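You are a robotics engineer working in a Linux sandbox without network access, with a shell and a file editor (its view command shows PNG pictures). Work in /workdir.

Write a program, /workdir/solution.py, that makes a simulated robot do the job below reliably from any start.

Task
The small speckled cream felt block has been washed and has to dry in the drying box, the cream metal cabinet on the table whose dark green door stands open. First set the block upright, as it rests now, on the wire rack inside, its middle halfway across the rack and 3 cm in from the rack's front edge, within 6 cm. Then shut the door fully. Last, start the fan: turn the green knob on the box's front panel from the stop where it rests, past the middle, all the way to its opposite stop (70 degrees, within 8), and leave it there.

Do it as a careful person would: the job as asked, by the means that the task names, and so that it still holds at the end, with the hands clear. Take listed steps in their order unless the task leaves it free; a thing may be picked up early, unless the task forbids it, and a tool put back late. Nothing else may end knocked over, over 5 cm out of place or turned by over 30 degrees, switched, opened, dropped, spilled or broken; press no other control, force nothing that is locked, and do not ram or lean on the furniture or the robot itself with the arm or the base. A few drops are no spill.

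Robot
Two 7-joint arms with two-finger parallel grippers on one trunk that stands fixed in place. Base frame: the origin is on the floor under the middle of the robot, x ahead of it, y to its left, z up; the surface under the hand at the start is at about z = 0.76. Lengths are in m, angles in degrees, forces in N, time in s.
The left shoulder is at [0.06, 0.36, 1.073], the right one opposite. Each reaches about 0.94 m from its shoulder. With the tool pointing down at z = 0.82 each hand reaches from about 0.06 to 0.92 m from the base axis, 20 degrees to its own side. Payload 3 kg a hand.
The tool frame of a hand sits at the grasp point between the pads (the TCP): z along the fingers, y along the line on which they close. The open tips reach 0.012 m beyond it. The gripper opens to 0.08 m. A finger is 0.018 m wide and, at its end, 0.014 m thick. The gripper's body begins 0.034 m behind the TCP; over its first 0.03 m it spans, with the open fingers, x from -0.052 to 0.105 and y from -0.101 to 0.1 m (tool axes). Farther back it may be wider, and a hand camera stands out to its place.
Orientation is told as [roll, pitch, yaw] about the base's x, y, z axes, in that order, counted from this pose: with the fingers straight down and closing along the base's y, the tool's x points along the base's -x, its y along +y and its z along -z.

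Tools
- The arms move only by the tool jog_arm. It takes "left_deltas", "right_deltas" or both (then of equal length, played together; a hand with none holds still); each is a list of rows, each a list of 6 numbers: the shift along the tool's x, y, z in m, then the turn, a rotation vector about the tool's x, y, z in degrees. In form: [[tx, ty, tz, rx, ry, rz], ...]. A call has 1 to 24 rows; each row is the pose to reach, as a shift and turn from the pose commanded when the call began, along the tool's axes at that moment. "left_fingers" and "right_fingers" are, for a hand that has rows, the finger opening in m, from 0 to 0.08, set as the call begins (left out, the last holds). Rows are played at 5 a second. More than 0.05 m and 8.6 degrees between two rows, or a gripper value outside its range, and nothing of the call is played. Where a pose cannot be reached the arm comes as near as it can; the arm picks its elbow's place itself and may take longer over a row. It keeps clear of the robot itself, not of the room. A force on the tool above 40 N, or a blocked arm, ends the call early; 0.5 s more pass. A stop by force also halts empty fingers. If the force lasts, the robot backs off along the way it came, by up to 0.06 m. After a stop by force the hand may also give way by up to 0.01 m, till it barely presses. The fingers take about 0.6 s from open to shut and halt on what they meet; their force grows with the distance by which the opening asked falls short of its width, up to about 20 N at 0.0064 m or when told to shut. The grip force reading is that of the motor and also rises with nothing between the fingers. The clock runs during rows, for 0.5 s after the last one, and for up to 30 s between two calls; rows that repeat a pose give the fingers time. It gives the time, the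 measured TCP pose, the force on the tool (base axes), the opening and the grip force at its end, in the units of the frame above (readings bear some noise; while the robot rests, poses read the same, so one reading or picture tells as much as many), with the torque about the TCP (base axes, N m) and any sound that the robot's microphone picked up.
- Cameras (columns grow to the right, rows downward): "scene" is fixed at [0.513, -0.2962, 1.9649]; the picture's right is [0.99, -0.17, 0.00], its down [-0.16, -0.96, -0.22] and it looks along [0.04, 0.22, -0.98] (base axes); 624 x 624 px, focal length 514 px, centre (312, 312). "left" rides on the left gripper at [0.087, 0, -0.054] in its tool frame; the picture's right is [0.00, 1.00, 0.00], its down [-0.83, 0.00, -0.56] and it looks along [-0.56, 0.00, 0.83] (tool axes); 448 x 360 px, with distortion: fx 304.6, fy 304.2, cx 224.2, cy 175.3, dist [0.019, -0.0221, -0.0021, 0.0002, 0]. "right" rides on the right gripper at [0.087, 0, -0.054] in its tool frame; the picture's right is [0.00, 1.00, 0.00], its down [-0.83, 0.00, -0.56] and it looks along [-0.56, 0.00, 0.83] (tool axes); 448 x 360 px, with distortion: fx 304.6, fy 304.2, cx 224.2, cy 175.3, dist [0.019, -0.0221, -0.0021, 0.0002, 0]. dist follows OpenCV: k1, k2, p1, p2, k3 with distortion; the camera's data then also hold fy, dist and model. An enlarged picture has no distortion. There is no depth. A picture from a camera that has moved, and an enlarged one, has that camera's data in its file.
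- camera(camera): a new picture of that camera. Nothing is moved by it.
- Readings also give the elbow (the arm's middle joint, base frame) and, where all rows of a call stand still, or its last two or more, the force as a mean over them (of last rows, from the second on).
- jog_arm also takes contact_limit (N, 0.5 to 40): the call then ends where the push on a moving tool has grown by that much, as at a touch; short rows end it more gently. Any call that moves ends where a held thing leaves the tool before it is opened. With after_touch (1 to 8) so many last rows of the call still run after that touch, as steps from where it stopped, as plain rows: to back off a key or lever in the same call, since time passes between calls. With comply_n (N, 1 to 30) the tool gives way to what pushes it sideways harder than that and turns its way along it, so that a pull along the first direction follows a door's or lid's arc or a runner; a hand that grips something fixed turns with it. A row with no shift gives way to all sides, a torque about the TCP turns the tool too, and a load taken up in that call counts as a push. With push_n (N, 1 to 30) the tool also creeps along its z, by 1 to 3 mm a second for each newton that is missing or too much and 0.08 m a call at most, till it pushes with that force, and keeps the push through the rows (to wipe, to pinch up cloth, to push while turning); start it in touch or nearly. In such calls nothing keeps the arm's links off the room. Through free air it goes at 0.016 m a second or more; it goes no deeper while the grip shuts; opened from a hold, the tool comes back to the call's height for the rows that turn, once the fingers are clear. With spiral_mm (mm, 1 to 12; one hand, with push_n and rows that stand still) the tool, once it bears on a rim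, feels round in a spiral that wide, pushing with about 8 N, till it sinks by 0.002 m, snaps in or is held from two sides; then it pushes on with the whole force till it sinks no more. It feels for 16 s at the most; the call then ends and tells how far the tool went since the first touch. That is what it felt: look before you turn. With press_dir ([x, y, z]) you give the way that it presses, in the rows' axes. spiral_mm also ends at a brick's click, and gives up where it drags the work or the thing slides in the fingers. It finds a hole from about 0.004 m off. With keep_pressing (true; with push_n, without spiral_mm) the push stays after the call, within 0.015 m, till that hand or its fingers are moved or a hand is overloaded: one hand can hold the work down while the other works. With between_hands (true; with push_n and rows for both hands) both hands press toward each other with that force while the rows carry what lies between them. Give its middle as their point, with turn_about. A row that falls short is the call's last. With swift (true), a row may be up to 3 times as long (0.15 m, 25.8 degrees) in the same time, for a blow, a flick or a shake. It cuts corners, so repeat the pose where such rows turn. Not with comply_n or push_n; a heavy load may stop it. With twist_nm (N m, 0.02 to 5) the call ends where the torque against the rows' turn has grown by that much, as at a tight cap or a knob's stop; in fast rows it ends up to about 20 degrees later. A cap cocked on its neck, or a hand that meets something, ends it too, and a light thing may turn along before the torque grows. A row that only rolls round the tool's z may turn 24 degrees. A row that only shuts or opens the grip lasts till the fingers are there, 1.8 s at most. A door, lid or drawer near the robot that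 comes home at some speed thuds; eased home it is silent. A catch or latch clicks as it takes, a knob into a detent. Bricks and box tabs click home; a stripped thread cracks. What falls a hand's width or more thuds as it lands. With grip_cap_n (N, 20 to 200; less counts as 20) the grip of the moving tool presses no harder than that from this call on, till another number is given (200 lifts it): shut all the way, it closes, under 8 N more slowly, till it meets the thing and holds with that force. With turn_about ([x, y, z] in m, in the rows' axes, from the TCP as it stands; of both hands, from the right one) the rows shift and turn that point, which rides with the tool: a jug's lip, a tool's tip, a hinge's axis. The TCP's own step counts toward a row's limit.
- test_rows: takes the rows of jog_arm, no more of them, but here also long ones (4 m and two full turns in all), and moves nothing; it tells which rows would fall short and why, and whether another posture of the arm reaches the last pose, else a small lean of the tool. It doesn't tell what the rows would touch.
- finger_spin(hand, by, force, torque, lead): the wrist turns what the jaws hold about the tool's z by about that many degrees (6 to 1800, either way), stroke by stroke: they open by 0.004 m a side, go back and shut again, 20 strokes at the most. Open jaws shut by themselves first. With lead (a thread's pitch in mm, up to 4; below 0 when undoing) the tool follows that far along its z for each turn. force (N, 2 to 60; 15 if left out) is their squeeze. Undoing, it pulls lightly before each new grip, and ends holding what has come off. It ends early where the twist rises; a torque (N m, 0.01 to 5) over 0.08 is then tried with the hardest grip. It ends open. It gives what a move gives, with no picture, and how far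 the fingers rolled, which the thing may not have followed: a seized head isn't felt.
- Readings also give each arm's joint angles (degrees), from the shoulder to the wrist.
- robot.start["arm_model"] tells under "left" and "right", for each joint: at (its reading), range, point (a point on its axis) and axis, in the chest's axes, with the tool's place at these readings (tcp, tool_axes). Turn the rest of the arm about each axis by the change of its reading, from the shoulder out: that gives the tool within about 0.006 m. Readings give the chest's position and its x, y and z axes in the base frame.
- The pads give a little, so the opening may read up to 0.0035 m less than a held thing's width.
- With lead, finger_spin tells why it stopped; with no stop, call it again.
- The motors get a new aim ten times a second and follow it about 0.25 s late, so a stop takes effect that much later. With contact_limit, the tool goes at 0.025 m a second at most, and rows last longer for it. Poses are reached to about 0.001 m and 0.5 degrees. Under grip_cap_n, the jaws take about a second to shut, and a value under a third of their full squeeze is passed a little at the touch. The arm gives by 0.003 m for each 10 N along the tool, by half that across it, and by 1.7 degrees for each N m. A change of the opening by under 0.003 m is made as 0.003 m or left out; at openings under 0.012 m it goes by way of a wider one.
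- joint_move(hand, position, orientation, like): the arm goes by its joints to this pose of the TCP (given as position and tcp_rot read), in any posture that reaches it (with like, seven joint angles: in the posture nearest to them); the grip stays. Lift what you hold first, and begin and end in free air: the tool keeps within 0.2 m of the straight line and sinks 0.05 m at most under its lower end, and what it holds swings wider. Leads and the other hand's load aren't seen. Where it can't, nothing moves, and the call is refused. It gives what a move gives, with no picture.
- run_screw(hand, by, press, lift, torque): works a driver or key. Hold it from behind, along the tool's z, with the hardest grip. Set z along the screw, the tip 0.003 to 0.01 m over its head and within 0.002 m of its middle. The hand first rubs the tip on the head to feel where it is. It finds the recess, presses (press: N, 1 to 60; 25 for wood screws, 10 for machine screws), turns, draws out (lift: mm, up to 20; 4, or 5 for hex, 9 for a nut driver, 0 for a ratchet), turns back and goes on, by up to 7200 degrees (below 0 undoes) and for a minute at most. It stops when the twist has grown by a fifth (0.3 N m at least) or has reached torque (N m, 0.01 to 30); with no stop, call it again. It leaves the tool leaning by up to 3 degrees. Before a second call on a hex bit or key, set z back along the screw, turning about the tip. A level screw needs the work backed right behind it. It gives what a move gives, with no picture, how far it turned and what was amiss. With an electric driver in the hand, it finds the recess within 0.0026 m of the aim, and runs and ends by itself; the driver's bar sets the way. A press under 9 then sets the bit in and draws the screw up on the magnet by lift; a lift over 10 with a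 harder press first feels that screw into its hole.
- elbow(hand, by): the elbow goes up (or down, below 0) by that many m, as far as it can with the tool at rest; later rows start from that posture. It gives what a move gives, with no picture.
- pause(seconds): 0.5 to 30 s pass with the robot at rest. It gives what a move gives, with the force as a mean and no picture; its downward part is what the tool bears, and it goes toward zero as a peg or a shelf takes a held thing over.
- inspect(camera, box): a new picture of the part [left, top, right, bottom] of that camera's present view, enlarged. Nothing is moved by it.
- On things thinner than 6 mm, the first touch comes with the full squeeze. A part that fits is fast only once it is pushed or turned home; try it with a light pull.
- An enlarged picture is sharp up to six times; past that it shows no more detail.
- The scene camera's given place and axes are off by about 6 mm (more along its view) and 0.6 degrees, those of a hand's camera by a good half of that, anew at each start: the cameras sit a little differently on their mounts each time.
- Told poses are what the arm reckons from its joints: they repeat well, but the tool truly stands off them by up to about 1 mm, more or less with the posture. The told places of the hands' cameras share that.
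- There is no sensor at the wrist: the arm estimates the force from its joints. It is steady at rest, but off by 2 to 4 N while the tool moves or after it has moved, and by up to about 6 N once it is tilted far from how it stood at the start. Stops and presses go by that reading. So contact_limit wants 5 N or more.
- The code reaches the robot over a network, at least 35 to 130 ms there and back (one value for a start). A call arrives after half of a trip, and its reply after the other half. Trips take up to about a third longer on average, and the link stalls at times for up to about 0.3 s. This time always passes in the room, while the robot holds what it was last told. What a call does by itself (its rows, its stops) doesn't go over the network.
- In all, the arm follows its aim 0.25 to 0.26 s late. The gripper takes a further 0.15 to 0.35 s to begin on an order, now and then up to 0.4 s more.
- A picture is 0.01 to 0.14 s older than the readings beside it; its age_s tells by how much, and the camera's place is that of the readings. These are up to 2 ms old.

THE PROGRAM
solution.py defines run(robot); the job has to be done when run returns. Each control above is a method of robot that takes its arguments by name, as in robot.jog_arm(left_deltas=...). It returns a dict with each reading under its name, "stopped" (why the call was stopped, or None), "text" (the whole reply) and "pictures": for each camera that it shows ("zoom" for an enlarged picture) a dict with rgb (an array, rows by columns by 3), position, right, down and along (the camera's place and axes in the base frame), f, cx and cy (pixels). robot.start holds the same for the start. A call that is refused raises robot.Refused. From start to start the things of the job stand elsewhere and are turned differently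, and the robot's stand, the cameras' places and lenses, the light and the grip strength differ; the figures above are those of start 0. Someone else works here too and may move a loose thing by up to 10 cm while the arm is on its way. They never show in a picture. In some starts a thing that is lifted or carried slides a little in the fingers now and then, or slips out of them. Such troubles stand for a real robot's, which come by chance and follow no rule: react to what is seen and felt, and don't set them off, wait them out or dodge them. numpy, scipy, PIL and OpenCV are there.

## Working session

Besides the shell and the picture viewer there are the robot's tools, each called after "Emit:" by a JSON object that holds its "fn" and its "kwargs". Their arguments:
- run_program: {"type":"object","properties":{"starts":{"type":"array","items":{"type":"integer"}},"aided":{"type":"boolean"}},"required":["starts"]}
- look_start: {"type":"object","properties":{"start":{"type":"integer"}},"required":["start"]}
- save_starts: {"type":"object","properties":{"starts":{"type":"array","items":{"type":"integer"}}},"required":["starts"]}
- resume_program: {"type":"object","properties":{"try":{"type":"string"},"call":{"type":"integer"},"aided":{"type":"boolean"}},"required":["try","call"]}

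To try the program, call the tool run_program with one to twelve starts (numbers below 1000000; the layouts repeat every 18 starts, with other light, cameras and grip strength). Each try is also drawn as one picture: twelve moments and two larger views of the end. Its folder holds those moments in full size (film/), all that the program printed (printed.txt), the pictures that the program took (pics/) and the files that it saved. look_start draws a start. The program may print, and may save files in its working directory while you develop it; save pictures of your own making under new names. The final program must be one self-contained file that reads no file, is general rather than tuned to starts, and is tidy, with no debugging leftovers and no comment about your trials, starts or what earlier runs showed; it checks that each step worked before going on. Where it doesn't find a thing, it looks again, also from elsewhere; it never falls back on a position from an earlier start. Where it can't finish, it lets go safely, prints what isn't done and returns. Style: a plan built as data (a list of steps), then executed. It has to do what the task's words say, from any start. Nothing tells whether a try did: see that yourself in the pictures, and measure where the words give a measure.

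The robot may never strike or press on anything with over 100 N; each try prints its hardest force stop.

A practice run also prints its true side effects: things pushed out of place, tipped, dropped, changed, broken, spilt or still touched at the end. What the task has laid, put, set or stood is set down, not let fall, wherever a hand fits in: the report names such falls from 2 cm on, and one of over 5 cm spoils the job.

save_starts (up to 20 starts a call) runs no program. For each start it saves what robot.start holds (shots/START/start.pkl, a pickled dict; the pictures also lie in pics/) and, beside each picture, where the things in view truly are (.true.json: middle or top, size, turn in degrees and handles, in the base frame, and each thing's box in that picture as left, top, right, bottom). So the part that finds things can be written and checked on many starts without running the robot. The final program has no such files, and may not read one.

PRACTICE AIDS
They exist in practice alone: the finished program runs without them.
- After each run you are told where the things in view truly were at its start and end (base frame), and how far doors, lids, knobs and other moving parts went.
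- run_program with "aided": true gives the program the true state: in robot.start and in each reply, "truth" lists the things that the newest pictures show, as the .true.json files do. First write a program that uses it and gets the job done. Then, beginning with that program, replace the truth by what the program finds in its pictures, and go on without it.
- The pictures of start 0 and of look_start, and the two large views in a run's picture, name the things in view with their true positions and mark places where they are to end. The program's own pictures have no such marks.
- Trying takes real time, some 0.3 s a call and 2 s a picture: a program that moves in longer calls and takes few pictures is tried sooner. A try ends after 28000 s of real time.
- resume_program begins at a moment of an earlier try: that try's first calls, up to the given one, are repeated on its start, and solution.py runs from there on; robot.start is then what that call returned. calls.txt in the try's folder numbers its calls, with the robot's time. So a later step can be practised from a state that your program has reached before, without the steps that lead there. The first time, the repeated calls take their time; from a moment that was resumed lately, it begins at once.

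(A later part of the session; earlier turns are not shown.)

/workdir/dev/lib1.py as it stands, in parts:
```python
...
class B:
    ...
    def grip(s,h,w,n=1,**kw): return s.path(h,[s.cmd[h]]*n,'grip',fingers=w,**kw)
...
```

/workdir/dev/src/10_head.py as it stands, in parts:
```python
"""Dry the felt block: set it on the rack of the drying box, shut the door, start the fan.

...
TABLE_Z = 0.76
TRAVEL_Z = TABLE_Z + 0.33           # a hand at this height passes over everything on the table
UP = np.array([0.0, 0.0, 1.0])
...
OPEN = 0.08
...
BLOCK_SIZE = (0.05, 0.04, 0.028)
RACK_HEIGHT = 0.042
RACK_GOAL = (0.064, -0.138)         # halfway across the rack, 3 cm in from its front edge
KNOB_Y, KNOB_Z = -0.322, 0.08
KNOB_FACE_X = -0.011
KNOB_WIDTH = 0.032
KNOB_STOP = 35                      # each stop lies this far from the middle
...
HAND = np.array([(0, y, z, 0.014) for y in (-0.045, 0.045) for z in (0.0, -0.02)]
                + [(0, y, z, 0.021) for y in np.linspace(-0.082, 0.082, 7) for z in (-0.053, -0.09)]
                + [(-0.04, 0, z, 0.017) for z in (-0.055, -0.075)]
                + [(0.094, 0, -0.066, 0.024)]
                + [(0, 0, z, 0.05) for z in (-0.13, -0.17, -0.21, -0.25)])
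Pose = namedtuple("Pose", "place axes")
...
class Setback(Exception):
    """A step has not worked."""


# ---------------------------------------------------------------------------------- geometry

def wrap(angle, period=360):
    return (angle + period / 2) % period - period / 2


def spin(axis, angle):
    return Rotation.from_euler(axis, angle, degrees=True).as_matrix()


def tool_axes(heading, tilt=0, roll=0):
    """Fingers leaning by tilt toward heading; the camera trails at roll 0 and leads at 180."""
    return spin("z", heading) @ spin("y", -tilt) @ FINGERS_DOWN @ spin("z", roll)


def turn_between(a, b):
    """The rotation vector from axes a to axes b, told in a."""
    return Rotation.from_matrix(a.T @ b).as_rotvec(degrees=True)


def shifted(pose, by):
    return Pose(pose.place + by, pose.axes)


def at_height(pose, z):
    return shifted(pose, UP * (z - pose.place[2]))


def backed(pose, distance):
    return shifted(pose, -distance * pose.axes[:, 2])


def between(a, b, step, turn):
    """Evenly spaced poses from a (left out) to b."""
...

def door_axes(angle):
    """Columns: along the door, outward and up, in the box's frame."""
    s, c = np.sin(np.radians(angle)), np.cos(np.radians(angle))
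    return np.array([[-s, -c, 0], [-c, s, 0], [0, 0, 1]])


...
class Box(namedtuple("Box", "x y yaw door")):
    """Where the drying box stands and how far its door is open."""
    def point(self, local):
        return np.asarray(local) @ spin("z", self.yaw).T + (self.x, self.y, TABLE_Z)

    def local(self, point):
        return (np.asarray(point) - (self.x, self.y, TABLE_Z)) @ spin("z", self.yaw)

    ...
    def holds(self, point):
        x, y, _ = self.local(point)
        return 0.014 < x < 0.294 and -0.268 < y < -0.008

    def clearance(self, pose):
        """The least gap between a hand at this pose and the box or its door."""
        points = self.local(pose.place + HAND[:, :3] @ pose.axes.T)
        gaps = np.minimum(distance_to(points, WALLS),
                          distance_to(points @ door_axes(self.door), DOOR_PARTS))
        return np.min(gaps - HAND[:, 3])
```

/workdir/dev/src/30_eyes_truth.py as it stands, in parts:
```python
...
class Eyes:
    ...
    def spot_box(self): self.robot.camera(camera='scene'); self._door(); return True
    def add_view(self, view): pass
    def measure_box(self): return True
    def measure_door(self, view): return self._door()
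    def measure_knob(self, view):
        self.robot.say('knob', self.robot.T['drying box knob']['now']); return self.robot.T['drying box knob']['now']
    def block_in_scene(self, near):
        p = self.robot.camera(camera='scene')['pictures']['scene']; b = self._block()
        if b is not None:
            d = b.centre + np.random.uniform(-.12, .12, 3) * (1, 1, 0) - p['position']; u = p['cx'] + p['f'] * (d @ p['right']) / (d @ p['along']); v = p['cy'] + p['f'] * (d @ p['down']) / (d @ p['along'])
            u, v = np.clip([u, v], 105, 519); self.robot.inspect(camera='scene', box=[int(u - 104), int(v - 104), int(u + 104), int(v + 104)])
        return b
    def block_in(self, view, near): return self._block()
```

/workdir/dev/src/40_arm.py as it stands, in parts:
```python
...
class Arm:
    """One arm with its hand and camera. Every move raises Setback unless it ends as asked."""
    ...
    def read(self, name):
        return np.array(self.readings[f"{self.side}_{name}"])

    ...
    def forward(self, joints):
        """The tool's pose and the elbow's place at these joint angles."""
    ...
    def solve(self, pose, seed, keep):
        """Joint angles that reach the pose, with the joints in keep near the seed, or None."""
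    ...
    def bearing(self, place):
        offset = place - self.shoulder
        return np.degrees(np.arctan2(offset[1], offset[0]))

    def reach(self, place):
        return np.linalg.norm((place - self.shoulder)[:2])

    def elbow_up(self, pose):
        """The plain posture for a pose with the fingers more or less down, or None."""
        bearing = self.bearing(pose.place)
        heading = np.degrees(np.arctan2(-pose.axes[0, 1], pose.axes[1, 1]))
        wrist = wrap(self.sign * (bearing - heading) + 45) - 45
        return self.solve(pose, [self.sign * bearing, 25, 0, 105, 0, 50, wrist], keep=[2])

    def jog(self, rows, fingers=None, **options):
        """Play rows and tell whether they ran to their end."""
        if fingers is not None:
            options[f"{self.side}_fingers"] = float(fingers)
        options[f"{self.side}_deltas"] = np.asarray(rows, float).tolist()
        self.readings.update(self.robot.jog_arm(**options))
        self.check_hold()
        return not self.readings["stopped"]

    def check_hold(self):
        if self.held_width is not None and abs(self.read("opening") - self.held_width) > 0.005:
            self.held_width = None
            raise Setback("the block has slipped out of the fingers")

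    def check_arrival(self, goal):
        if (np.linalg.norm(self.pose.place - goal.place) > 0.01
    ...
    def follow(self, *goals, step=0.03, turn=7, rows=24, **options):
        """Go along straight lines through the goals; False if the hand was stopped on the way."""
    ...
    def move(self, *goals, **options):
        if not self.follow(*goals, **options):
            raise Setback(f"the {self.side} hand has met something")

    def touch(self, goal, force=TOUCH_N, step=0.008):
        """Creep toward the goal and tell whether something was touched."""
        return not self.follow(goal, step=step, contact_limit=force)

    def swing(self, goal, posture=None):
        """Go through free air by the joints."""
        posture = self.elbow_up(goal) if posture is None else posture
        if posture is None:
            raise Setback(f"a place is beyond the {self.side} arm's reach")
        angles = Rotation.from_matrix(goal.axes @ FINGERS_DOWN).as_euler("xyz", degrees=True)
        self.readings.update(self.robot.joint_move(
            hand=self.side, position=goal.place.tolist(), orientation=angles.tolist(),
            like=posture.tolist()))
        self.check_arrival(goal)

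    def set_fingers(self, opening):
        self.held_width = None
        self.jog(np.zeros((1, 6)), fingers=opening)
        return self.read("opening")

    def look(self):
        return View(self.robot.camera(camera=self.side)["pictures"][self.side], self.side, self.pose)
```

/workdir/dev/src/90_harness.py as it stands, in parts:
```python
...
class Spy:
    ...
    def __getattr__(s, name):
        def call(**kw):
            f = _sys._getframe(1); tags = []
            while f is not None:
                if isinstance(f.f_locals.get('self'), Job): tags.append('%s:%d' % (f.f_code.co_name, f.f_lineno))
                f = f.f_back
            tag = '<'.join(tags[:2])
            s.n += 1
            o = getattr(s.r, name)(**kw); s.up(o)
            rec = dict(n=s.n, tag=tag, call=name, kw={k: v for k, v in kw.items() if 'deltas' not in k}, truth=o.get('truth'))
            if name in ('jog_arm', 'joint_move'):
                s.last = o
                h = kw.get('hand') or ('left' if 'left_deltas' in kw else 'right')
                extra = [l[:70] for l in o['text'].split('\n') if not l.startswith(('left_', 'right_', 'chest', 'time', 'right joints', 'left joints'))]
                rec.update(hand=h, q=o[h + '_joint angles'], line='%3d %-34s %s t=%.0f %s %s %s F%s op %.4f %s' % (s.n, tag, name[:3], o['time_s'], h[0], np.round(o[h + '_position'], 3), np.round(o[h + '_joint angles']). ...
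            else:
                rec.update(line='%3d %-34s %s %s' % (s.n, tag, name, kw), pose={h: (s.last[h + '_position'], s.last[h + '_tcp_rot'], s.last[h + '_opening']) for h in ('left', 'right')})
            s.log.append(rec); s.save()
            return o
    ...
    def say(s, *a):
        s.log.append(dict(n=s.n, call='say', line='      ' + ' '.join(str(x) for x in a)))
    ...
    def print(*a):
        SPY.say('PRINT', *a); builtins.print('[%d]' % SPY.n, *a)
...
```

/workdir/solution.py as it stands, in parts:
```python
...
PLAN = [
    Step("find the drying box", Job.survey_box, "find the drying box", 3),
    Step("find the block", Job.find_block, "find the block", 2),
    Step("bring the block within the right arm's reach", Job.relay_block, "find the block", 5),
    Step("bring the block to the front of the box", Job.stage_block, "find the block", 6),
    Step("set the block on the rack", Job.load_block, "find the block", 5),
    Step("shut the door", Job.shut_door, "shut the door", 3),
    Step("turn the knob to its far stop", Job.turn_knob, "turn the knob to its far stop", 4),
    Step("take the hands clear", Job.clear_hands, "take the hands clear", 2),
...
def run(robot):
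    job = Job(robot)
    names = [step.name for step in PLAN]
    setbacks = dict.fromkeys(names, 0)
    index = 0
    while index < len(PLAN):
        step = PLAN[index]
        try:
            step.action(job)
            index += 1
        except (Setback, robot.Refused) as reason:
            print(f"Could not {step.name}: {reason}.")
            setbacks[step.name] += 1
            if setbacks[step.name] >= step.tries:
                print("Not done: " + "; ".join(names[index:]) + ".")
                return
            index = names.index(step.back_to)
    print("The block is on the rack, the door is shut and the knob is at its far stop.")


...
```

```bash
cd /workdir/dev/src
python3 - <<'E'
s=open('40_arm.py').read()
s=s.replace('''        self.readings.update(self.robot.jog_arm(**options))
        self.check_hold()
        return not self.readings["stopped"]

    def check_hold(self):
        if self.held_width is not None and abs(self.read("opening") - self.held_width) > 0.005:
            self.held_width = None
            raise Setback("the block has slipped out of the fingers")
''','''        self.readings.update(self.robot.jog_arm(**options))
        stopped = self.readings["stopped"]
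        if self.held_width is not None:
            if stopped:
                self.readings.update(self.robot.pause(seconds=0.5))
            if abs(self.read("opening") - self.held_width) > 0.005:
                self.held_width = None
                raise Setback("the block has slipped out of the fingers")
        return not stopped
''')
s=s.replace('''            raise Setback(f"the {self.side} hand has met something")
''','''            raise Collision(f"the {self.side} hand has met something")
''')
s=s.replace('''    def swing(self, goal, posture=None):
        """Go through free air by the joints."""
        posture = self.elbow_up(goal) if posture is None else posture
        if posture is None:
            raise Setback(f"a place is beyond the {self.side} arm's reach")
        angles''','''    def swing(self, goal, posture):
        """Go through free air by the joints."""
        angles''')
s=s.replace('''            like=posture.tolist()))
''','''            like=posture.tolist()))
        if self.readings["stopped"]:
            raise Collision(f"the {self.side} arm has met something")
''')
open('40_arm.py','w').write(s)
s=open('10_head.py').read()
s=s.replace('''    """A step has not worked."""
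''','''    """A step has not worked."""


class Collision(Setback):
    """A move through what should be free air has been stopped."""
''')
s=s.replace('''def door_axes(angle):''','''def hand_spheres(pose):
    return pose.place + HAND[:, :3] @ pose.axes.T


def door_axes(angle):''')
s=s.replace("self.local(pose.place + HAND[:, :3] @ pose.axes.T)","self.local(hand_spheres(pose))")
open('10_head.py','w').write(s)
E
cat > 50_job.py <<'E'
# ----------------------------------------------------------------------------------- the job

PARKED = {"left": Pose(np.array([0.42, 0.52, 1.17]), tool_axes(0)),
          "right": Pose(np.array([0.42, -0.36, 1.17]), tool_axes(0))}
UPRIGHT_REACH = 0.75                # how far from its shoulder an arm works with the fingers down
CARRY_LIFT = 0.024

# Places in the box's frame.
FRONT_VIEW = ((-0.30, -0.17, 0.33), 0, 20)
DOOR_VIEW = ((-0.28, -0.15, 0.36), 30, 0)
RELAY = (-0.40, 0.14)               # both hands reach the block here
LANE_X = -0.37                      # a hand passes the open door's end here
STAGE = (-0.07, -0.18)              # here the block is taken anew, by a hand that fits into the box
MOUTH_X, LOAD_Y = -0.045, -0.134
LOAD_HEADING, LOAD_TILT = 15, 39
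PUSH_RADIUS, PUSH_HEIGHT = 0.22, 0.225


class Job:
    """The steps of the job and what they have found out so far."""

    def __init__(self, robot):
        readings = dict(robot.start)
        self.left, self.right = Arm(robot, "left", readings), Arm(robot, "right", readings)
        self.eyes = Eyes(robot)
        self.block = None
        self.failed_headings = []
        self.leaning = False
        self.over_rack = None
        self.knob_way = None

    @property
    def box(self):
        return self.eyes.box

    # What holds already.

    def block_in_reach(self):
        centre = self.block.centre
        return self.right.reach(centre) < UPRIGHT_REACH or self.box.local(centre)[1] < RELAY[1] + 0.03

    def block_at_mouth(self):
        x, y, _ = self.box.local(self.block.centre)
        return x > STAGE[0] - 0.04 and -0.22 < y < -0.10

    def block_upright(self):
        return self.block.size == BLOCK_SIZE

    def block_placed(self):
        x, y, _ = self.box.local(self.block.centre)
        return (self.right.held_width is None and self.block_upright()
                and x > RACK_GOAL[0] - 0.018 and np.hypot(x - RACK_GOAL[0], y - RACK_GOAL[1]) < 0.035)

    # Getting about.

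    def swing(self, arm, goal, posture=None):
        """Move by the joints, if the hand stays clear of the table and the box on that way."""
        posture = arm.elbow_up(goal) if posture is None else posture
        if posture is None:
            raise Setback(f"a place is beyond the {arm.side} arm's reach")
        for joints in np.linspace(arm.read("joint angles"), posture, 21)[1:]:
            pose, _ = arm.forward(joints)
            if (np.min(hand_spheres(pose)[:, 2] - HAND[:, 3]) < TABLE_Z + 0.005
                    or self.box and self.box.clearance(pose) < 0.005):
                raise Setback(f"the {arm.side} hand's way is not free")
        arm.swing(goal, posture)

    def set_down(self, arm):
        """Lower the held block till it stands, then let go."""
        if arm.held_width is not None:
            arm.touch(at_height(arm.pose, TABLE_Z + 0.012))
        arm.set_fingers(OPEN)

    def withdraw(self, arm):
        """Let go and take the hand up to travel height."""
        if arm.held_width is not None or arm.read("opening") < OPEN - 0.005:
            self.set_down(arm)
        if arm is self.right and self.leaning:
            self.lean_out()
        if arm.pose.place[2] < TRAVEL_Z - 0.02:
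            arm.move(at_height(arm.pose, TRAVEL_Z), step=0.04)

    def park(self, arm):
        self.withdraw(arm)
        if np.linalg.norm(arm.pose.place - PARKED[arm.side].place) > 0.02:
            self.swing(arm, PARKED[arm.side])

    def travel(self, arm, goal):
        """Bring the hand over the goal at travel height, with the other arm out of the way."""
        self.park(self.left if arm is self.right else self.right)
        self.withdraw(arm)
        self.swing(arm, at_height(goal, max(TRAVEL_Z, goal.place[2])))

    def view_from(self, where):
        self.travel(self.right, self.box.pose(*where))
        return self.right.look()

    # Looking.

    def find_box(self):
        self.park(self.left)
        self.withdraw(self.right)
        if not self.eyes.spot_box():
            self.park(self.right)
            if not self.eyes.spot_box():
                raise Setback("the drying box is not to be seen")
        if not self.eyes.measure_box([self.view_from(FRONT_VIEW), self.view_from(DOOR_VIEW)]):
            raise Setback("the drying box cannot be measured")

    def find_block(self):
        for arm in (self.left, self.right):
            self.withdraw(arm)
        self.block = self.eyes.block_in_scene(self.block)
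        if self.block is None:
            self.park(self.right)
            self.park(self.left)
            self.block = self.eyes.block_in_scene(None)
        if self.block is None:
            self.block = self.eyes.block_in(self.view_from(FRONT_VIEW), None)
        if self.block is None:
            raise Setback("the felt block is not to be seen")

    def see_block(self, arm):
        """Look at the block with the hand's camera and tell how far it is from where it was."""
        seen = self.eyes.block_in(arm.look(), self.block)
        if seen is None:
            raise Setback("the block is no longer where it was")
        moved = np.linalg.norm(seen.centre - self.block.centre)
        self.block = seen
        return moved

    # Carrying the block with the fingers down.

    def upright_grasp(self, arm):
        """The best heading and pose for taking the block from above, and its width in that grip."""
        options = []
        for quarter, skew in product(range(4), (0, -12, 12, -24, 24)):
            heading = wrap(self.block.yaw + 90 * quarter + skew)
            width = self.block.size[1 - quarter % 2]
            pose = Pose(self.block.centre + 0.003 * UP, tool_axes(heading))
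            gap = min(self.box.clearance(shifted(pose, UP * z)) for z in (0, 0.08, 0.16))
            if gap > 0.008 and -150 < arm.sign * (arm.bearing(pose.place) - heading) < 105:
                cost = (abs(wrap(heading - self.box.yaw)) / 90 + abs(skew) / 8 + 100 * max(0, 0.035 - gap)
                        + 50 * abs(width - BLOCK_SIZE[1]) + 3 * (width == BLOCK_SIZE[2])
                        + 2 * sum(abs(wrap(heading - failed, 180)) < 45 for failed in self.failed_headings))
                options.append((cost, heading, pose, width))
        if not options:
            raise Setback("there is no room for the hand at the block")
        return min(options, key=lambda option: option[0])[1:]

    def close_on_block(self, arm, width):
        opening = arm.set_fingers(0.0)
        if not width - 0.006 < opening < width + 0.003:
            arm.set_fingers(OPEN)
            raise Setback("the fingers have not closed on the block")
        arm.held_width = opening

    def take_from_above(self, arm):
        self.travel(arm, self.upright_grasp(arm)[1])
        for height in (0.18, 0.05, 0.05, 0.05):
            goal = shifted(self.upright_grasp(arm)[1], height * UP)
            if min(self.box.clearance(pose) for pose in between(arm.pose, goal, 0.02, 7)) < 0.008:
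                self.travel(arm, goal)
            arm.move(goal, step=0.04)
            if self.see_block(arm) < 0.006 and height < 0.1:
                break
        heading, grasp, width = self.upright_grasp(arm)
        if np.linalg.norm(turn_between(arm.pose.axes, grasp.axes)) > 20:
            raise Setback("the block has been turned")
        arm.move(shifted(grasp, 0.04 * UP))
        if arm.touch(grasp):
            self.failed_headings.append(heading)
            raise Setback("a finger has landed on something")
        self.close_on_block(arm, width)

    def carry(self, arm, route):
        """Take the block, carry it low along a route of (x, y, heading) and set it down."""
        self.take_from_above(arm)
        arm.move(shifted(arm.pose, CARRY_LIFT * UP), step=0.012)
        height = arm.pose.place[2] - TABLE_Z
        for x, y, heading in route:
            for part in between(arm.pose, self.box.pose((x, y, height), heading), 0.12, 32):
                self.block = self.block._replace(centre=np.r_[part.place[:2], self.block.centre[2]])
                arm.move(part, step=0.025)
        self.set_down(arm)
        arm.move(shifted(arm.pose, 0.09 * UP))
        self.see_block(arm)

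    def relay_block(self):
        x, y, _ = self.box.local(self.block.centre)
        self.carry(self.left, [(min(x, LANE_X), y, 0), (*RELAY, 0)])

    def stage_block(self):
        x, y, _ = self.box.local(self.block.centre)
        route = [(*STAGE, LOAD_HEADING)]
        if y > -0.13:
            route.insert(0, (LANE_X if y > 0 else min(x, STAGE[0]), STAGE[1], 0))
        if y > 0.05:
            route.insert(0, (LANE_X, min(y, 0.2), 0))
        self.carry(self.right, route)
        if not self.block_at_mouth():
            raise Setback("the block does not lie in front of the box")

    # Loading the block with a leaning hand.

    def leaning_pose(self, x, y, z):
        return self.box.pose((x, y, z), LOAD_HEADING, LOAD_TILT, 180)

    def gate(self):
        return self.box.pose((-0.175, -0.21, TRAVEL_Z - TABLE_Z), -20, 0, 180)

    def loading_posture(self, way):
        """The posture at the start of a way from which the arm can follow it to its end, or None."""
        twist = -35 - 0.8 * (self.box.yaw + LOAD_HEADING - self.right.bearing(way[-1].place))
        posture = self.right.solve(way[-1], [0, 60, 20, 70, twist, 5, -170 - twist], keep=[4])
        for a, b in zip(way[::-1], way[-2::-1]):
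            for pose in between(a, b, 0.04, 10):
                if posture is not None:
                    posture = self.right.solve(pose, posture, keep=range(7))
        return posture

    def lean_in(self):
        entry = self.leaning_pose(STAGE[0] - 0.058, STAGE[1] - 0.012, 0.08)
        height = RACK_HEIGHT + 0.03
        for short in (0.008, 0.014, 0.020):
            self.over_rack = self.leaning_pose(RACK_GOAL[0] - short, LOAD_Y, height)
            posture = self.loading_posture([entry, self.leaning_pose(MOUTH_X, LOAD_Y, height), self.over_rack])
            if posture is not None:
                self.travel(self.right, self.gate())
                self.swing(self.right, entry, posture)
                self.leaning = True
                return
        raise Setback("the rack is beyond the arm's reach")

    def lean_out(self):
        x, y, z = self.box.local(self.right.pose.place)
        way = [self.leaning_pose(STAGE[0] - 0.058, STAGE[1] - 0.012, 0.09)]
        if x > MOUTH_X:
            way.insert(0, self.leaning_pose(MOUTH_X - 0.01, y, 0.074))
        self.right.move(*way, step=0.02)
        self.leaning = False
        self.swing(self.right, self.gate())

    def leaning_grasp(self):
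        """The leaning hand's pose for taking the block, and its width in that grip."""
        offset = wrap(self.block.yaw - self.box.yaw - LOAD_HEADING, 90)
        heading = self.box.yaw + LOAD_HEADING + np.clip(offset, -12, 12)
        place = self.block.centre + 0.004 * UP - 0.008 * spin("z", heading)[:, 0]
        across = abs(wrap(self.block.yaw - heading, 180)) > 45
        return Pose(place, tool_axes(heading, LOAD_TILT, 180)), self.block.size[0 if across else 1]

    def over_block(self):
        """A pose short of the leaning grasp, low enough for the box, with the block in view."""
        pose = backed(self.leaning_grasp()[0], 0.055)
        return at_height(pose, min(pose.place[2], TABLE_Z + 0.075))

    def look_leaning(self):
        if not self.leaning:
            self.lean_in()
        self.right.set_fingers(OPEN)
        for _ in range(4):
            self.right.move(self.over_block(), step=0.02)
            moved = self.see_block(self.right)
            if not self.block_at_mouth():
                raise Setback("the block no longer lies in front of the box")
            if moved < 0.008:
                return

    def take_leaning(self):
        grasp, width = self.leaning_grasp()
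        self.right.move(self.over_block())
        if self.right.touch(grasp):
            raise Setback("a finger has landed on something")
        self.close_on_block(self.right, width)

    def tip_block_upright(self):
        """Roll a block that stands on a narrow face forward onto its broad one."""
        self.look_leaning()
        if self.block_upright():
            return
        self.take_leaning()
        x, y, z = self.box.local(self.right.pose.place)
        self.right.move(self.leaning_pose(x - 0.015, y, z + 0.012), self.leaning_pose(MOUTH_X, y, z + 0.012),
                        self.leaning_pose(-0.17, STAGE[1], 0.05), step=0.02)
        self.leaning = False
        self.right.move(self.box.pose((-0.17, STAGE[1], 0.05), LOAD_HEADING, -15, 180), turn=5)
        self.block = self.block._replace(centre=self.box.point((-0.17, STAGE[1], 0.014)))
        self.find_block()
        if not self.block_upright():
            raise Setback("the block still stands on a narrow face")
        self.stage_block()

    def aim_at_block(self):
        self.look_leaning()
        if not self.block_upright():
            raise Setback("the block stands on a narrow face")

    def load_block(self):
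        arm = self.right
        self.take_leaning()
        lifted = shifted(arm.pose, 0.012 * UP)
        if self.box.holds(self.block.centre):
            mouth = lifted
        else:
            mouth = self.leaning_pose(MOUTH_X, LOAD_Y, self.over_rack.place[2] - TABLE_Z)
            lifted = Pose(lifted.place + (mouth.place - lifted.place) * (0.7, 0.7, 0), lifted.axes)
        try:
            arm.move(lifted, mouth, step=0.02)
            if self.eyes.held_block_foot(arm.look(), arm.held_width) < TABLE_Z + RACK_HEIGHT + 0.004:
                self.set_down(arm)
                raise Setback("the block has slid in the fingers")
            if arm.touch(self.over_rack, step=0.02):
                arm.move(shifted(arm.pose, 0.005 * UP), shifted(mouth, 0.005 * UP), step=0.012)
                self.set_down(arm)
                raise Setback("the block has met something on its way in")
            self.set_down(arm)
        finally:
            self.block = self.block._replace(centre=self.under_hand(), yaw=self.box.yaw + LOAD_HEADING)
        self.look_leaning()
        if not self.block_placed():
            raise Setback("the block is not at its place on the rack")

    def under_hand(self):
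        """Where the block should rest once it has left the leaning hand."""
        centre = self.right.pose.place + 0.008 * spin("z", self.box.yaw + LOAD_HEADING)[:, 0]
        return np.r_[centre[:2], TABLE_Z + RACK_HEIGHT * self.box.holds(centre) + BLOCK_SIZE[2] / 2]

    # The door.

    def pusher(self, angle, gap=0.0, height=PUSH_HEIGHT):
        """The shut fingers' pose at the door's top rail, for a door open by this angle."""
        tilt = 40 * np.clip(1 - angle / 88, 0, 1)
        tip = 0.009 * np.cos(np.radians(tilt)) + 0.012 * np.sin(np.radians(tilt))
        return self.box.pose(door_axes(angle) @ (PUSH_RADIUS, tip + gap, height), -angle, tilt)

    def shut_door(self):
        arm = self.right
        angle = self.eyes.measure_door(self.view_from(DOOR_VIEW))
        self.travel(arm, self.pusher(angle, 0.03))
        arm.move(self.pusher(angle, 0.03, 0.27), fingers=0.0)
        try:
            if arm.touch(self.pusher(angle, 0.03), step=0.02):
                raise Setback("the hand has landed on the door")
            arm.move(*[self.pusher(a) for a in np.r_[np.arange(angle, 20, -4), np.arange(min(angle, 20), 6, -2.5)]],
                     self.pusher(min(angle, 6)))
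            arm.move(self.pusher(min(angle, 3)), step=0.003)
            arm.touch(self.pusher(0, -0.012), force=10, step=0.003)
            gap = self.box.local(self.pusher(0).place)[0] - self.box.local(arm.pose.place)[0]
        finally:
            arm.move(shifted(arm.pose, 0.03 * np.cross(UP, arm.pose.axes[:, 1])))
        arm.move(self.pusher(0, 0.15, 0.27), fingers=OPEN)
        if self.eyes.measure_door(arm.look()) > 1.5 or gap > 0.01:
            raise Setback("the door is not shut")

    # The knob.

    def at_knob(self, distance, roll=0):
        """A level hand on the knob's axis, this far short of gripping it."""
        return self.box.pose((KNOB_FACE_X - 0.003 - distance, KNOB_Y, KNOB_Z), 0, 89.5, 180 + roll)

    def knob_posture(self, pose):
        """Elbow out if that keeps it on the robot's side of the box's end, else elbow in."""
        posture = self.right.solve(pose, [-25, 45, 10, 100, 150, 55, 0], keep=[2])
        if posture is None or self.box.local(self.right.forward(posture)[1])[1] < KNOB_Y + 0.03:
            posture = self.right.solve(pose, [55, 70, -55, 100, -155, 50, 45], keep=[2])
        if posture is None:
            raise Setback("the knob is beyond the arm's reach")
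        return posture

    def face_knob(self):
        """Turn the wrist over high above the table, then come down level in short stages."""
        arm, goal = self.right, self.at_knob(0.11)
        low = self.knob_posture(goal)
        self.travel(arm, self.box.pose((-0.25, -0.22, 0.36), 0, 20))
        high = low + (arm.read("joint angles") - low) * np.array([0.75] * 4 + [0] * 3)
        self.swing(arm, arm.forward(high)[0], high)
        stages = between(arm.pose, goal, 0.09, 30)
        for pose, seed in zip(stages, np.linspace(high, low, len(stages) + 1)[1:]):
            posture = arm.solve(pose, seed, keep=[2])
            if posture is None:
                raise Setback("the way down to the knob is beyond the arm's reach")
            self.swing(arm, pose, posture)
        self.eyes.measure_box([arm.look()])

    def read_knob(self):
        self.right.move(self.at_knob(0.05), fingers=OPEN)
        return self.eyes.measure_knob(self.right.look())

    def turn_knob(self):
        arm = self.right
        angle = self.read_knob()
        self.knob_way = self.knob_way or -np.sign(angle)
        way, left_over = self.knob_way, KNOB_STOP - self.knob_way * angle
        for sweep in (left_over - 22, 34) if left_over > 35 else (left_over + 12,):
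            start = -way * sweep / 2
            arm.move(self.at_knob(0.02, start), fingers=0.05)
            if arm.touch(self.at_knob(0, start)):
                raise Setback("the hand has met something at the knob")
            try:
                if abs(arm.set_fingers(0.0) - KNOB_WIDTH) > 0.005:
                    raise Setback("the fingers have not closed on the knob")
                arm.follow(self.at_knob(0, -start), turn=2.5, twist_nm=0.5)
            finally:
                arm.set_fingers(0.05)
        arm.move(backed(arm.pose, 0.02))
        if way * self.read_knob() < KNOB_STOP - 5:
            raise Setback("the knob is not at its far stop")

    def leave_knob(self):
        self.right.move(self.at_knob(0.12))

    def let_go(self):
        """Put down whatever is held and open the hands, as far as that can be done."""
        for arm in (self.right, self.left):
            try:
                self.set_down(arm)
                arm.touch(backed(arm.pose, 0.025))
            except (Setback, arm.robot.Refused):
                arm.set_fingers(OPEN)


E
cat > 60_plan.py <<'E'
# ---------------------------------------------------------------------------------- the plan

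# A step is left out if its "unless" holds. After a setback the plan goes on at "back_to".
Step = namedtuple("Step", "name action unless back_to tries")

PLAN = [
    Step("find the drying box", Job.find_box, None, "find the drying box", 3),
    Step("find the block", Job.find_block, None, "find the block", 3),
    Step("pass the block to the right arm", Job.relay_block, Job.block_in_reach, "find the block", 8),
    Step("bring the block to the box", Job.stage_block, Job.block_at_mouth, "find the block", 8),
    Step("stand the block upright", Job.tip_block_upright, Job.block_upright, "find the block", 4),
    Step("aim at the block", Job.aim_at_block, None, "find the block", 5),
    Step("set the block on the rack", Job.load_block, Job.block_placed, "aim at the block", 10),
    Step("shut the door", Job.shut_door, None, "shut the door", 3),
    Step("face the knob", Job.face_knob, None, "face the knob", 2),
    Step("turn the knob to its far stop", Job.turn_knob, None, "turn the knob to its far stop", 4),
    Step("take the hand clear", Job.leave_knob, None, "take the hand clear", 2),
]
MOST_COLLISIONS = 2


def run(robot):
    job = Job(robot)
    names = [step.name for step in PLAN]
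    setbacks = dict.fromkeys(names, 0)
    index = collisions = 0
    while index < len(PLAN):
        step = PLAN[index]
        try:
            if not (step.unless and step.unless(job)):
                step.action(job)
            index += 1
        except (Setback, robot.Refused) as reason:
            print(f"Could not {step.name}: {reason}.")
            setbacks[step.name] += 1
            collisions += isinstance(reason, Collision)
            if setbacks[step.name] >= step.tries or collisions >= MOST_COLLISIONS:
                job.let_go()
                print("Not done: " + "; ".join(names[index:]) + ".")
                return
            index = names.index(step.back_to)
    print("The block is on the rack, the door is shut and the knob is at its far stop.")
E
python3 - <<'E'
s=open('30_eyes_truth.py').read()
s=s.replace("def measure_box(self): return True","def measure_box(self, views): return True\n    def held_block_foot(self, view, width):\n        b = self.robot.fresh['felt block']; self.robot.say('held', b['centre'], b['tilt'], b['foot_top_z']); return b['foot_top_z'][0]")
open('30_eyes_truth.py','w').write(s)
s=open('90_harness.py').read()
s=s.replace("            else:\n                rec.update(line","            elif name == 'pause':\n                s.last = o; rec.update(line='%3d pause op %s %s' % (s.n, o['left_opening'], o['right_opening']))\n            else:\n                rec.update(line")
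open('90_harness.py','w').write(s)
E
cd /workdir; cat dev/src/{10_head,30_eyes_truth,40_arm,50_job,60_plan,90_harness}.py > solution.py; python3 -c "
import solution as S,numpy as np
print(np.cross(S.UP,S.tool_axes(0,40)[:,1]))
b=S.Box(0.846,-0.132,0,88)
for p in [(-0.07,-0.18,0.017),(-0.07,-0.18,0.1),(-0.07,-0.18,0.2)]: print(b.clearance(b.pose(p,15)))
for p in [(-0.128,-0.192,0.08),(-0.045,-0.134,0.072),(0.0,-0.134,0.075),(0.056,-0.134,0.072),(0.056,-0.134,0.077)]: print(b.clearance(b.pose(p,15,39,180)))
"
```

```text
[-1.  0.  0.]
0.03400595217006942
0.03399999999999995
0.03077864345463361
0.08202057102815491
0.026952561287354976
0.018552249785155288
0.01582539265460499
0.012192273733129588
```

Emit:
{"fn": "run_program", "kwargs": {"starts": [0,3,6,8,12,13], "aided": true}}

```text
start 0: the program ran to its end; ended at 163 s after 113 calls; force stops 0; side effects: none; picture: runs/009_start0/film.png
truly, at the start (base frame, m): felt block middle [0.393, 0.249, 0.774], turned -85.0 degrees; drying box door middle [0.752, -0.092, 0.887], turned to 88.0 degrees (shut 0.0, open 110.0); drying box knob middle [0.894, -0.404, 0.84], turned to -35.0 degrees (shut -35.0, open 35.0); wooden plaque middle [0.695, 0.12, 0.768], turned -81.0 degrees; berry coaster middle [0.705, 0.305, 0.767], turned -10.0 degrees; blue flower coaster middle [0.67, 0.415, 0.767], turned -50.0 degrees; sponge middle [0.85, 0.045, 0.776]; wax tin middle [0.85, 0.245, 0.77], turned -90.0 degrees
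truly, at the end (base frame, m): felt block middle [0.957, -0.213, 0.816], turned -75.0 degrees; drying box rack top [1.02, -0.22, 0.802], turned -90.0 degrees; drying box door middle [0.901, -0.226, 0.887], turned to -0.0 degrees (shut 0.0, open 110.0); drying box knob middle [0.894, -0.404, 0.84], turned to 35.0 degrees (shut -35.0, open 35.0); drying box cord middle [0.872, -0.54, 0.791]; drying box plug middle [0.82, -0.598, 0.92], turned -180.0 degrees; old plaque middle [0.47, 0.615, 0.769], turned -90.0 degrees; cork facing middle [0.47, 0.45, 0.761], turned -90.0 degrees; drying box fan middle [1.161, -0.215, 0.895], turned to 82809.2 degrees (shut 0.0, open 360.0)
truly, parts that move: drying box door turns from 0 (shut) to 110 (open) degrees: 88 at the start, -0 to 88 on the way, -0 at the end; drying box knob turns from -35 (shut) to 35 (open) degrees: -35 at the start, -35 to 35 on the way, 35 at the end; drying box fan turns from 0 (shut) to 360 (open) degrees: 0 at the start, 0 to 82809.2 on the way, 82809.2 at the end; press plate slides from 0 (shut) to 14 (open) mm: -0 at the start, -0 to -0 on the way, -0 at the end; press ram slides from 0 (shut) to 36 (open) mm: 0 at the start, 0 to 0 on the way, 0 at the end; press screw turns from 0 (shut) to 1620 (open) degrees: 0 at the start, 0 to 0 on the way, 0 at the end
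[20] Could not bring the block to the box: the block has slipped out of the fingers.
[61] Could not set the block on the rack: the block has slid in the fingers.
[113] The block is on the rack, the door is shut and the knob is at its far stop.
calls 113 sim time 162.5 cpu 3

start 3: the program ran to its end; ended at 210 s after 139 calls; force stops 1, the hardest at 40 N; side effects: none; picture: runs/009_start3/film.png
truly, at the start (base frame, m): felt block middle [0.266, 0.102, 0.774], turned -25.0 degrees; drying box rack top [0.87, -0.27, 0.802], turned -90.0 degrees; drying box door middle [0.602, -0.142, 0.887], turned to 88.0 degrees (shut 0.0, open 110.0); drying box knob middle [0.744, -0.454, 0.84], turned to -35.0 degrees (shut -35.0, open 35.0); wooden plaque middle [0.545, 0.07, 0.768], turned -81.0 degrees; drying box plug middle [0.67, -0.648, 0.92], turned -180.0 degrees; sponge middle [0.7, -0.005, 0.776]; wax tin middle [0.7, 0.195, 0.77], turned -90.0 degrees; berry coaster middle [0.555, 0.255, 0.767], turned -10.0 degrees; mixing cup middle [0.682, 0.308, 0.795], turned -90.0 degrees
truly, at the end (base frame, m): felt block middle [0.811, -0.265, 0.816], turned 15.0 degrees; drying box rack top [0.87, -0.27, 0.802], turned -90.0 degrees; drying box door middle [0.751, -0.276, 0.887], turned to -0.0 degrees (shut 0.0, open 110.0); drying box knob middle [0.744, -0.454, 0.84], turned to 35.0 degrees (shut -35.0, open 35.0); drying box cord middle [0.722, -0.59, 0.791]; drying box plug middle [0.67, -0.648, 0.92], turned -180.0 degrees; old plaque middle [0.32, 0.565, 0.769], turned -90.0 degrees; plain coaster middle [0.545, 0.49, 0.767], turned -90.0 degrees; cork facing middle [0.32, 0.4, 0.761], turned -90.0 degrees; 34 mm flat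 brush middle [0.428, 0.702, 0.774], turned -155.0 degrees; blue flower coaster middle [0.52, 0.365, 0.767], turned -50.0 degrees; drying box fan middle [1.011, -0.265, 0.895], turned to 97913.5 degrees (shut 0.0, open 360.0)
truly, parts that move: drying box door turns from 0 (shut) to 110 (open) degrees: 88 at the start, -0 to 88 on the way, -0 at the end; drying box knob turns from -35 (shut) to 35 (open) degrees: -35 at the start, -35 to 35 on the way, 35 at the end; drying box fan turns from 0 (shut) to 360 (open) degrees: 0 at the start, 0 to 97913.5 on the way, 97913.5 at the end; press plate slides from 0 (shut) to 14 (open) mm: -0 at the start, -0 to -0 on the way, -0 at the end; press ram slides from 0 (shut) to 36 (open) mm: 0 at the start, 0 to 0 on the way, 0 at the end; press screw turns from 0 (shut) to 1620 (open) degrees: 0 at the start, 0 to 0 on the way, 0 at the end
[22] Could not bring the block to the box: the block has slipped out of the fingers.
[39] Could not bring the block to the box: the block has slipped out of the fingers.
[76] Could not set the block on the rack: the block has met something on its way in.
[84] Could not set the block on the rack: the block has slipped out of the fingers.
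[139] The block is on the rack, the door is shut and the knob is at its far stop.
calls 139 sim time 209.9 cpu 3

start 6: the program ran to its end; ended at 127 s after 83 calls; force stops 0; side effects: none; picture: runs/009_start6/film.png
truly, at the start (base frame, m): felt block middle [0.406, -0.011, 0.774], turned -61.0 degrees; drying box rack top [0.97, -0.32, 0.802], turned -90.0 degrees; drying box door middle [0.702, -0.192, 0.887], turned to 88.0 degrees (shut 0.0, open 110.0); drying box knob middle [0.844, -0.504, 0.84], turned to -35.0 degrees (shut -35.0, open 35.0); wooden plaque middle [0.645, 0.02, 0.768], turned -81.0 degrees; sponge middle [0.8, -0.055, 0.776]; berry coaster middle [0.655, 0.205, 0.767], turned -10.0 degrees; drying box plug middle [0.77, -0.698, 0.92], turned -180.0 degrees; wax tin middle [0.8, 0.145, 0.77], turned -90.0 degrees
truly, at the end (base frame, m): felt block middle [0.91, -0.313, 0.816], turned -75.0 degrees; drying box rack top [0.97, -0.32, 0.802], turned -90.0 degrees; drying box door middle [0.851, -0.326, 0.887], turned to -0.0 degrees (shut 0.0, open 110.0); drying box knob middle [0.844, -0.504, 0.84], turned to 34.4 degrees (shut -35.0, open 35.0); drying box cord middle [0.822, -0.64, 0.791]; drying box plug middle [0.77, -0.698, 0.92], turned -180.0 degrees; old plaque middle [0.42, 0.515, 0.769], turned -90.0 degrees; cork facing middle [0.42, 0.35, 0.761], turned -90.0 degrees; drying box fan middle [1.111, -0.315, 0.895], turned to 73046.9 degrees (shut 0.0, open 360.0)
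truly, parts that move: drying box door turns from 0 (shut) to 110 (open) degrees: 88 at the start, -0 to 88 on the way, -0 at the end; drying box knob turns from -35 (shut) to 35 (open) degrees: -35 at the start, -35 to 34.4 on the way, 34.4 at the end; press plate slides from 0 (shut) to 14 (open) mm: -0 at the start, -0 to -0 on the way, -0 at the end; press ram slides from 0 (shut) to 36 (open) mm: 0 at the start, 0 to 0 on the way, 0 at the end; press screw turns from 0 (shut) to 1620 (open) degrees: 0 at the start, 0 to 0 on the way, 0 at the end; drying box fan turns from 0 (shut) to 360 (open) degrees: 0 at the start, 0 to 73046.9 on the way, 73046.9 at the end
[83] The block is on the rack, the door is shut and the knob is at its far stop.
calls 83 sim time 126.6 cpu 2

start 8: the program ran to its end; ended at 160 s after 107 calls; force stops 0; side effects: none; picture: runs/009_start8/film.png
truly, at the start (base frame, m): felt block middle [0.423, 0.344, 0.774], turned -148.0 degrees; drying box rack top [0.97, -0.17, 0.802], turned -90.0 degrees; drying box door middle [0.702, -0.042, 0.887], turned to 88.0 degrees (shut 0.0, open 110.0); drying box knob middle [0.844, -0.354, 0.84], turned to -35.0 degrees (shut -35.0, open 35.0); wooden plaque middle [0.645, 0.17, 0.768], turned -81.0 degrees; drying box cord middle [0.822, -0.49, 0.791]; sponge middle [0.8, 0.095, 0.776]; berry coaster middle [0.655, 0.355, 0.767], turned -10.0 degrees; wax tin middle [0.8, 0.295, 0.77], turned -90.0 degrees
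truly, at the end (base frame, m): felt block middle [0.909, -0.164, 0.816], turned -164.0 degrees; drying box rack top [0.97, -0.17, 0.802], turned -90.0 degrees; drying box door middle [0.851, -0.176, 0.887], turned to -0.0 degrees (shut 0.0, open 110.0); drying box knob middle [0.844, -0.354, 0.84], turned to 32.9 degrees (shut -35.0, open 35.0); drying box cord middle [0.822, -0.49, 0.791]; cork facing middle [0.42, 0.5, 0.761], turned -90.0 degrees; drying box fan middle [1.111, -0.165, 0.895], turned to 77307.7 degrees (shut 0.0, open 360.0)
truly, parts that move: drying box door turns from 0 (shut) to 110 (open) degrees: 88 at the start, -0 to 88 on the way, -0 at the end; drying box knob turns from -35 (shut) to 35 (open) degrees: -35 at the start, -35 to 32.9 on the way, 32.9 at the end; drying box fan turns from 0 (shut) to 360 (open) degrees: 0 at the start, 0 to 77307.7 on the way, 77307.7 at the end; press plate slides from 0 (shut) to 14 (open) mm: -0 at the start, -0 to -0 on the way, -0 at the end; press ram slides from 0 (shut) to 36 (open) mm: 0 at the start, 0 to 0 on the way, 0 at the end; press screw turns from 0 (shut) to 1620 (open) degrees: 0 at the start, 0 to 0 on the way, 0 at the end
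[107] The block is on the rack, the door is shut and the knob is at its far stop.
calls 107 sim time 159.8 cpu 3

start 12: the program ran to its end; ended at 130 s after 89 calls; force stops 1, the hardest at 40 N; side effects: none; picture: runs/009_start12/film.png
truly, at the start (base frame, m): felt block middle [0.38, 0.015, 0.774], turned 53.0 degrees; drying box door middle [0.752, -0.292, 0.887], turned to 88.0 degrees (shut 0.0, open 110.0); drying box knob middle [0.894, -0.604, 0.84], turned to -35.0 degrees (shut -35.0, open 35.0); wooden plaque middle [0.695, -0.08, 0.768], turned -81.0 degrees; cork facing middle [0.47, 0.25, 0.761], turned -90.0 degrees; berry coaster middle [0.705, 0.105, 0.767], turned -10.0 degrees
truly, at the end (base frame, m): felt block middle [0.961, -0.415, 0.816], turned 15.0 degrees; drying box rack top [1.02, -0.42, 0.802], turned -90.0 degrees; drying box door middle [0.901, -0.426, 0.887], turned to -0.0 degrees (shut 0.0, open 110.0); drying box knob middle [0.894, -0.604, 0.84], turned to 33.7 degrees (shut -35.0, open 35.0); drying box cord middle [0.872, -0.74, 0.791]; drying box plug middle [0.82, -0.798, 0.92], turned -180.0 degrees; old plaque middle [0.47, 0.415, 0.769], turned -90.0 degrees; 34 mm flat brush middle [0.578, 0.552, 0.774], turned -155.0 degrees; drying box fan middle [1.161, -0.415, 0.895], turned to 77469.5 degrees (shut 0.0, open 360.0)
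truly, parts that move: drying box door turns from 0 (shut) to 110 (open) degrees: 88 at the start, -0 to 88 on the way, -0 at the end; drying box knob turns from -35 (shut) to 35 (open) degrees: -35 at the start, -35 to 33.7 on the way, 33.7 at the end; drying box fan turns from 0 (shut) to 360 (open) degrees: 0 at the start, 0 to 77469.5 on the way, 77469.5 at the end; press plate slides from 0 (shut) to 14 (open) mm: -0 at the start, -0 to -0 on the way, -0 at the end; press screw turns from 0 (shut) to 1620 (open) degrees: 0 at the start, 0 to 0 on the way, 0 at the end
[89] The block is on the rack, the door is shut and the knob is at its far stop.
calls 89 sim time 130.1 cpu 2

start 13: the program ran to its end; ended at 137 s after 88 calls; force stops 0; side effects: none; picture: runs/009_start13/film.png
truly, at the start (base frame, m): felt block middle [0.483, -0.038, 0.774], turned -173.0 degrees; drying box rack top [0.92, -0.52, 0.802], turned -90.0 degrees; drying box door middle [0.652, -0.392, 0.887], turned to 88.0 degrees (shut 0.0, open 110.0); drying box knob middle [0.794, -0.704, 0.84], turned to -35.0 degrees (shut -35.0, open 35.0); berry coaster middle [0.605, 0.005, 0.767], turned -10.0 degrees; blue flower coaster middle [0.57, 0.115, 0.767], turned -50.0 degrees; mixing cup middle [0.732, 0.058, 0.795], turned -90.0 degrees; wooden plaque middle [0.595, -0.18, 0.768], turned -81.0 degrees; wax tin middle [0.75, -0.055, 0.77], turned -90.0 degrees; paint cup middle [0.72, 0.15, 0.79], turned -90.0 degrees; plain coaster middle [0.595, 0.24, 0.767], turned -90.0 degrees; cork facing middle [0.37, 0.15, 0.761], turned -90.0 degrees; bead bowl middle [0.85, 0.04, 0.783], turned -90.0 degrees; bead jar lid middle [0.87, 0.16, 0.847], turned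 -90.0 degrees; sponge middle [0.75, -0.255, 0.776]
truly, at the end (base frame, m): felt block middle [0.86, -0.515, 0.816], turned -165.0 degrees; drying box rack top [0.92, -0.52, 0.802], turned -90.0 degrees; drying box door middle [0.801, -0.526, 0.887], turned to -0.0 degrees (shut 0.0, open 110.0); drying box knob middle [0.794, -0.704, 0.84], turned to 34.7 degrees (shut -35.0, open 35.0); drying box cord middle [0.772, -0.84, 0.791]; drying box plug middle [0.72, -0.898, 0.92], turned -180.0 degrees; drying box fan middle [1.061, -0.515, 0.895], turned to 82809.2 degrees (shut 0.0, open 360.0)
truly, parts that move: drying box door turns from 0 (shut) to 110 (open) degrees: 88 at the start, -0 to 93 on the way, -0 at the end; drying box knob turns from -35 (shut) to 35 (open) degrees: -35 at the start, -35 to 34.7 on the way, 34.7 at the end; press plate slides from 0 (shut) to 14 (open) mm: -0 at the start, -0 to -0 on the way, -0 at the end; press ram slides from 0 (shut) to 36 (open) mm: 0 at the start, 0 to 0 on the way, 0 at the end; press screw turns from 0 (shut) to 1620 (open) degrees: 0 at the start, 0 to 0 on the way, 0 at the end; drying box fan turns from 0 (shut) to 360 (open) degrees: 0 at the start, 0 to 82809.2 on the way, 82809.2 at the end
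[88] The block is on the rack, the door is shut and the knob is at its far stop.
calls 88 sim time 137.2 cpu 2
```

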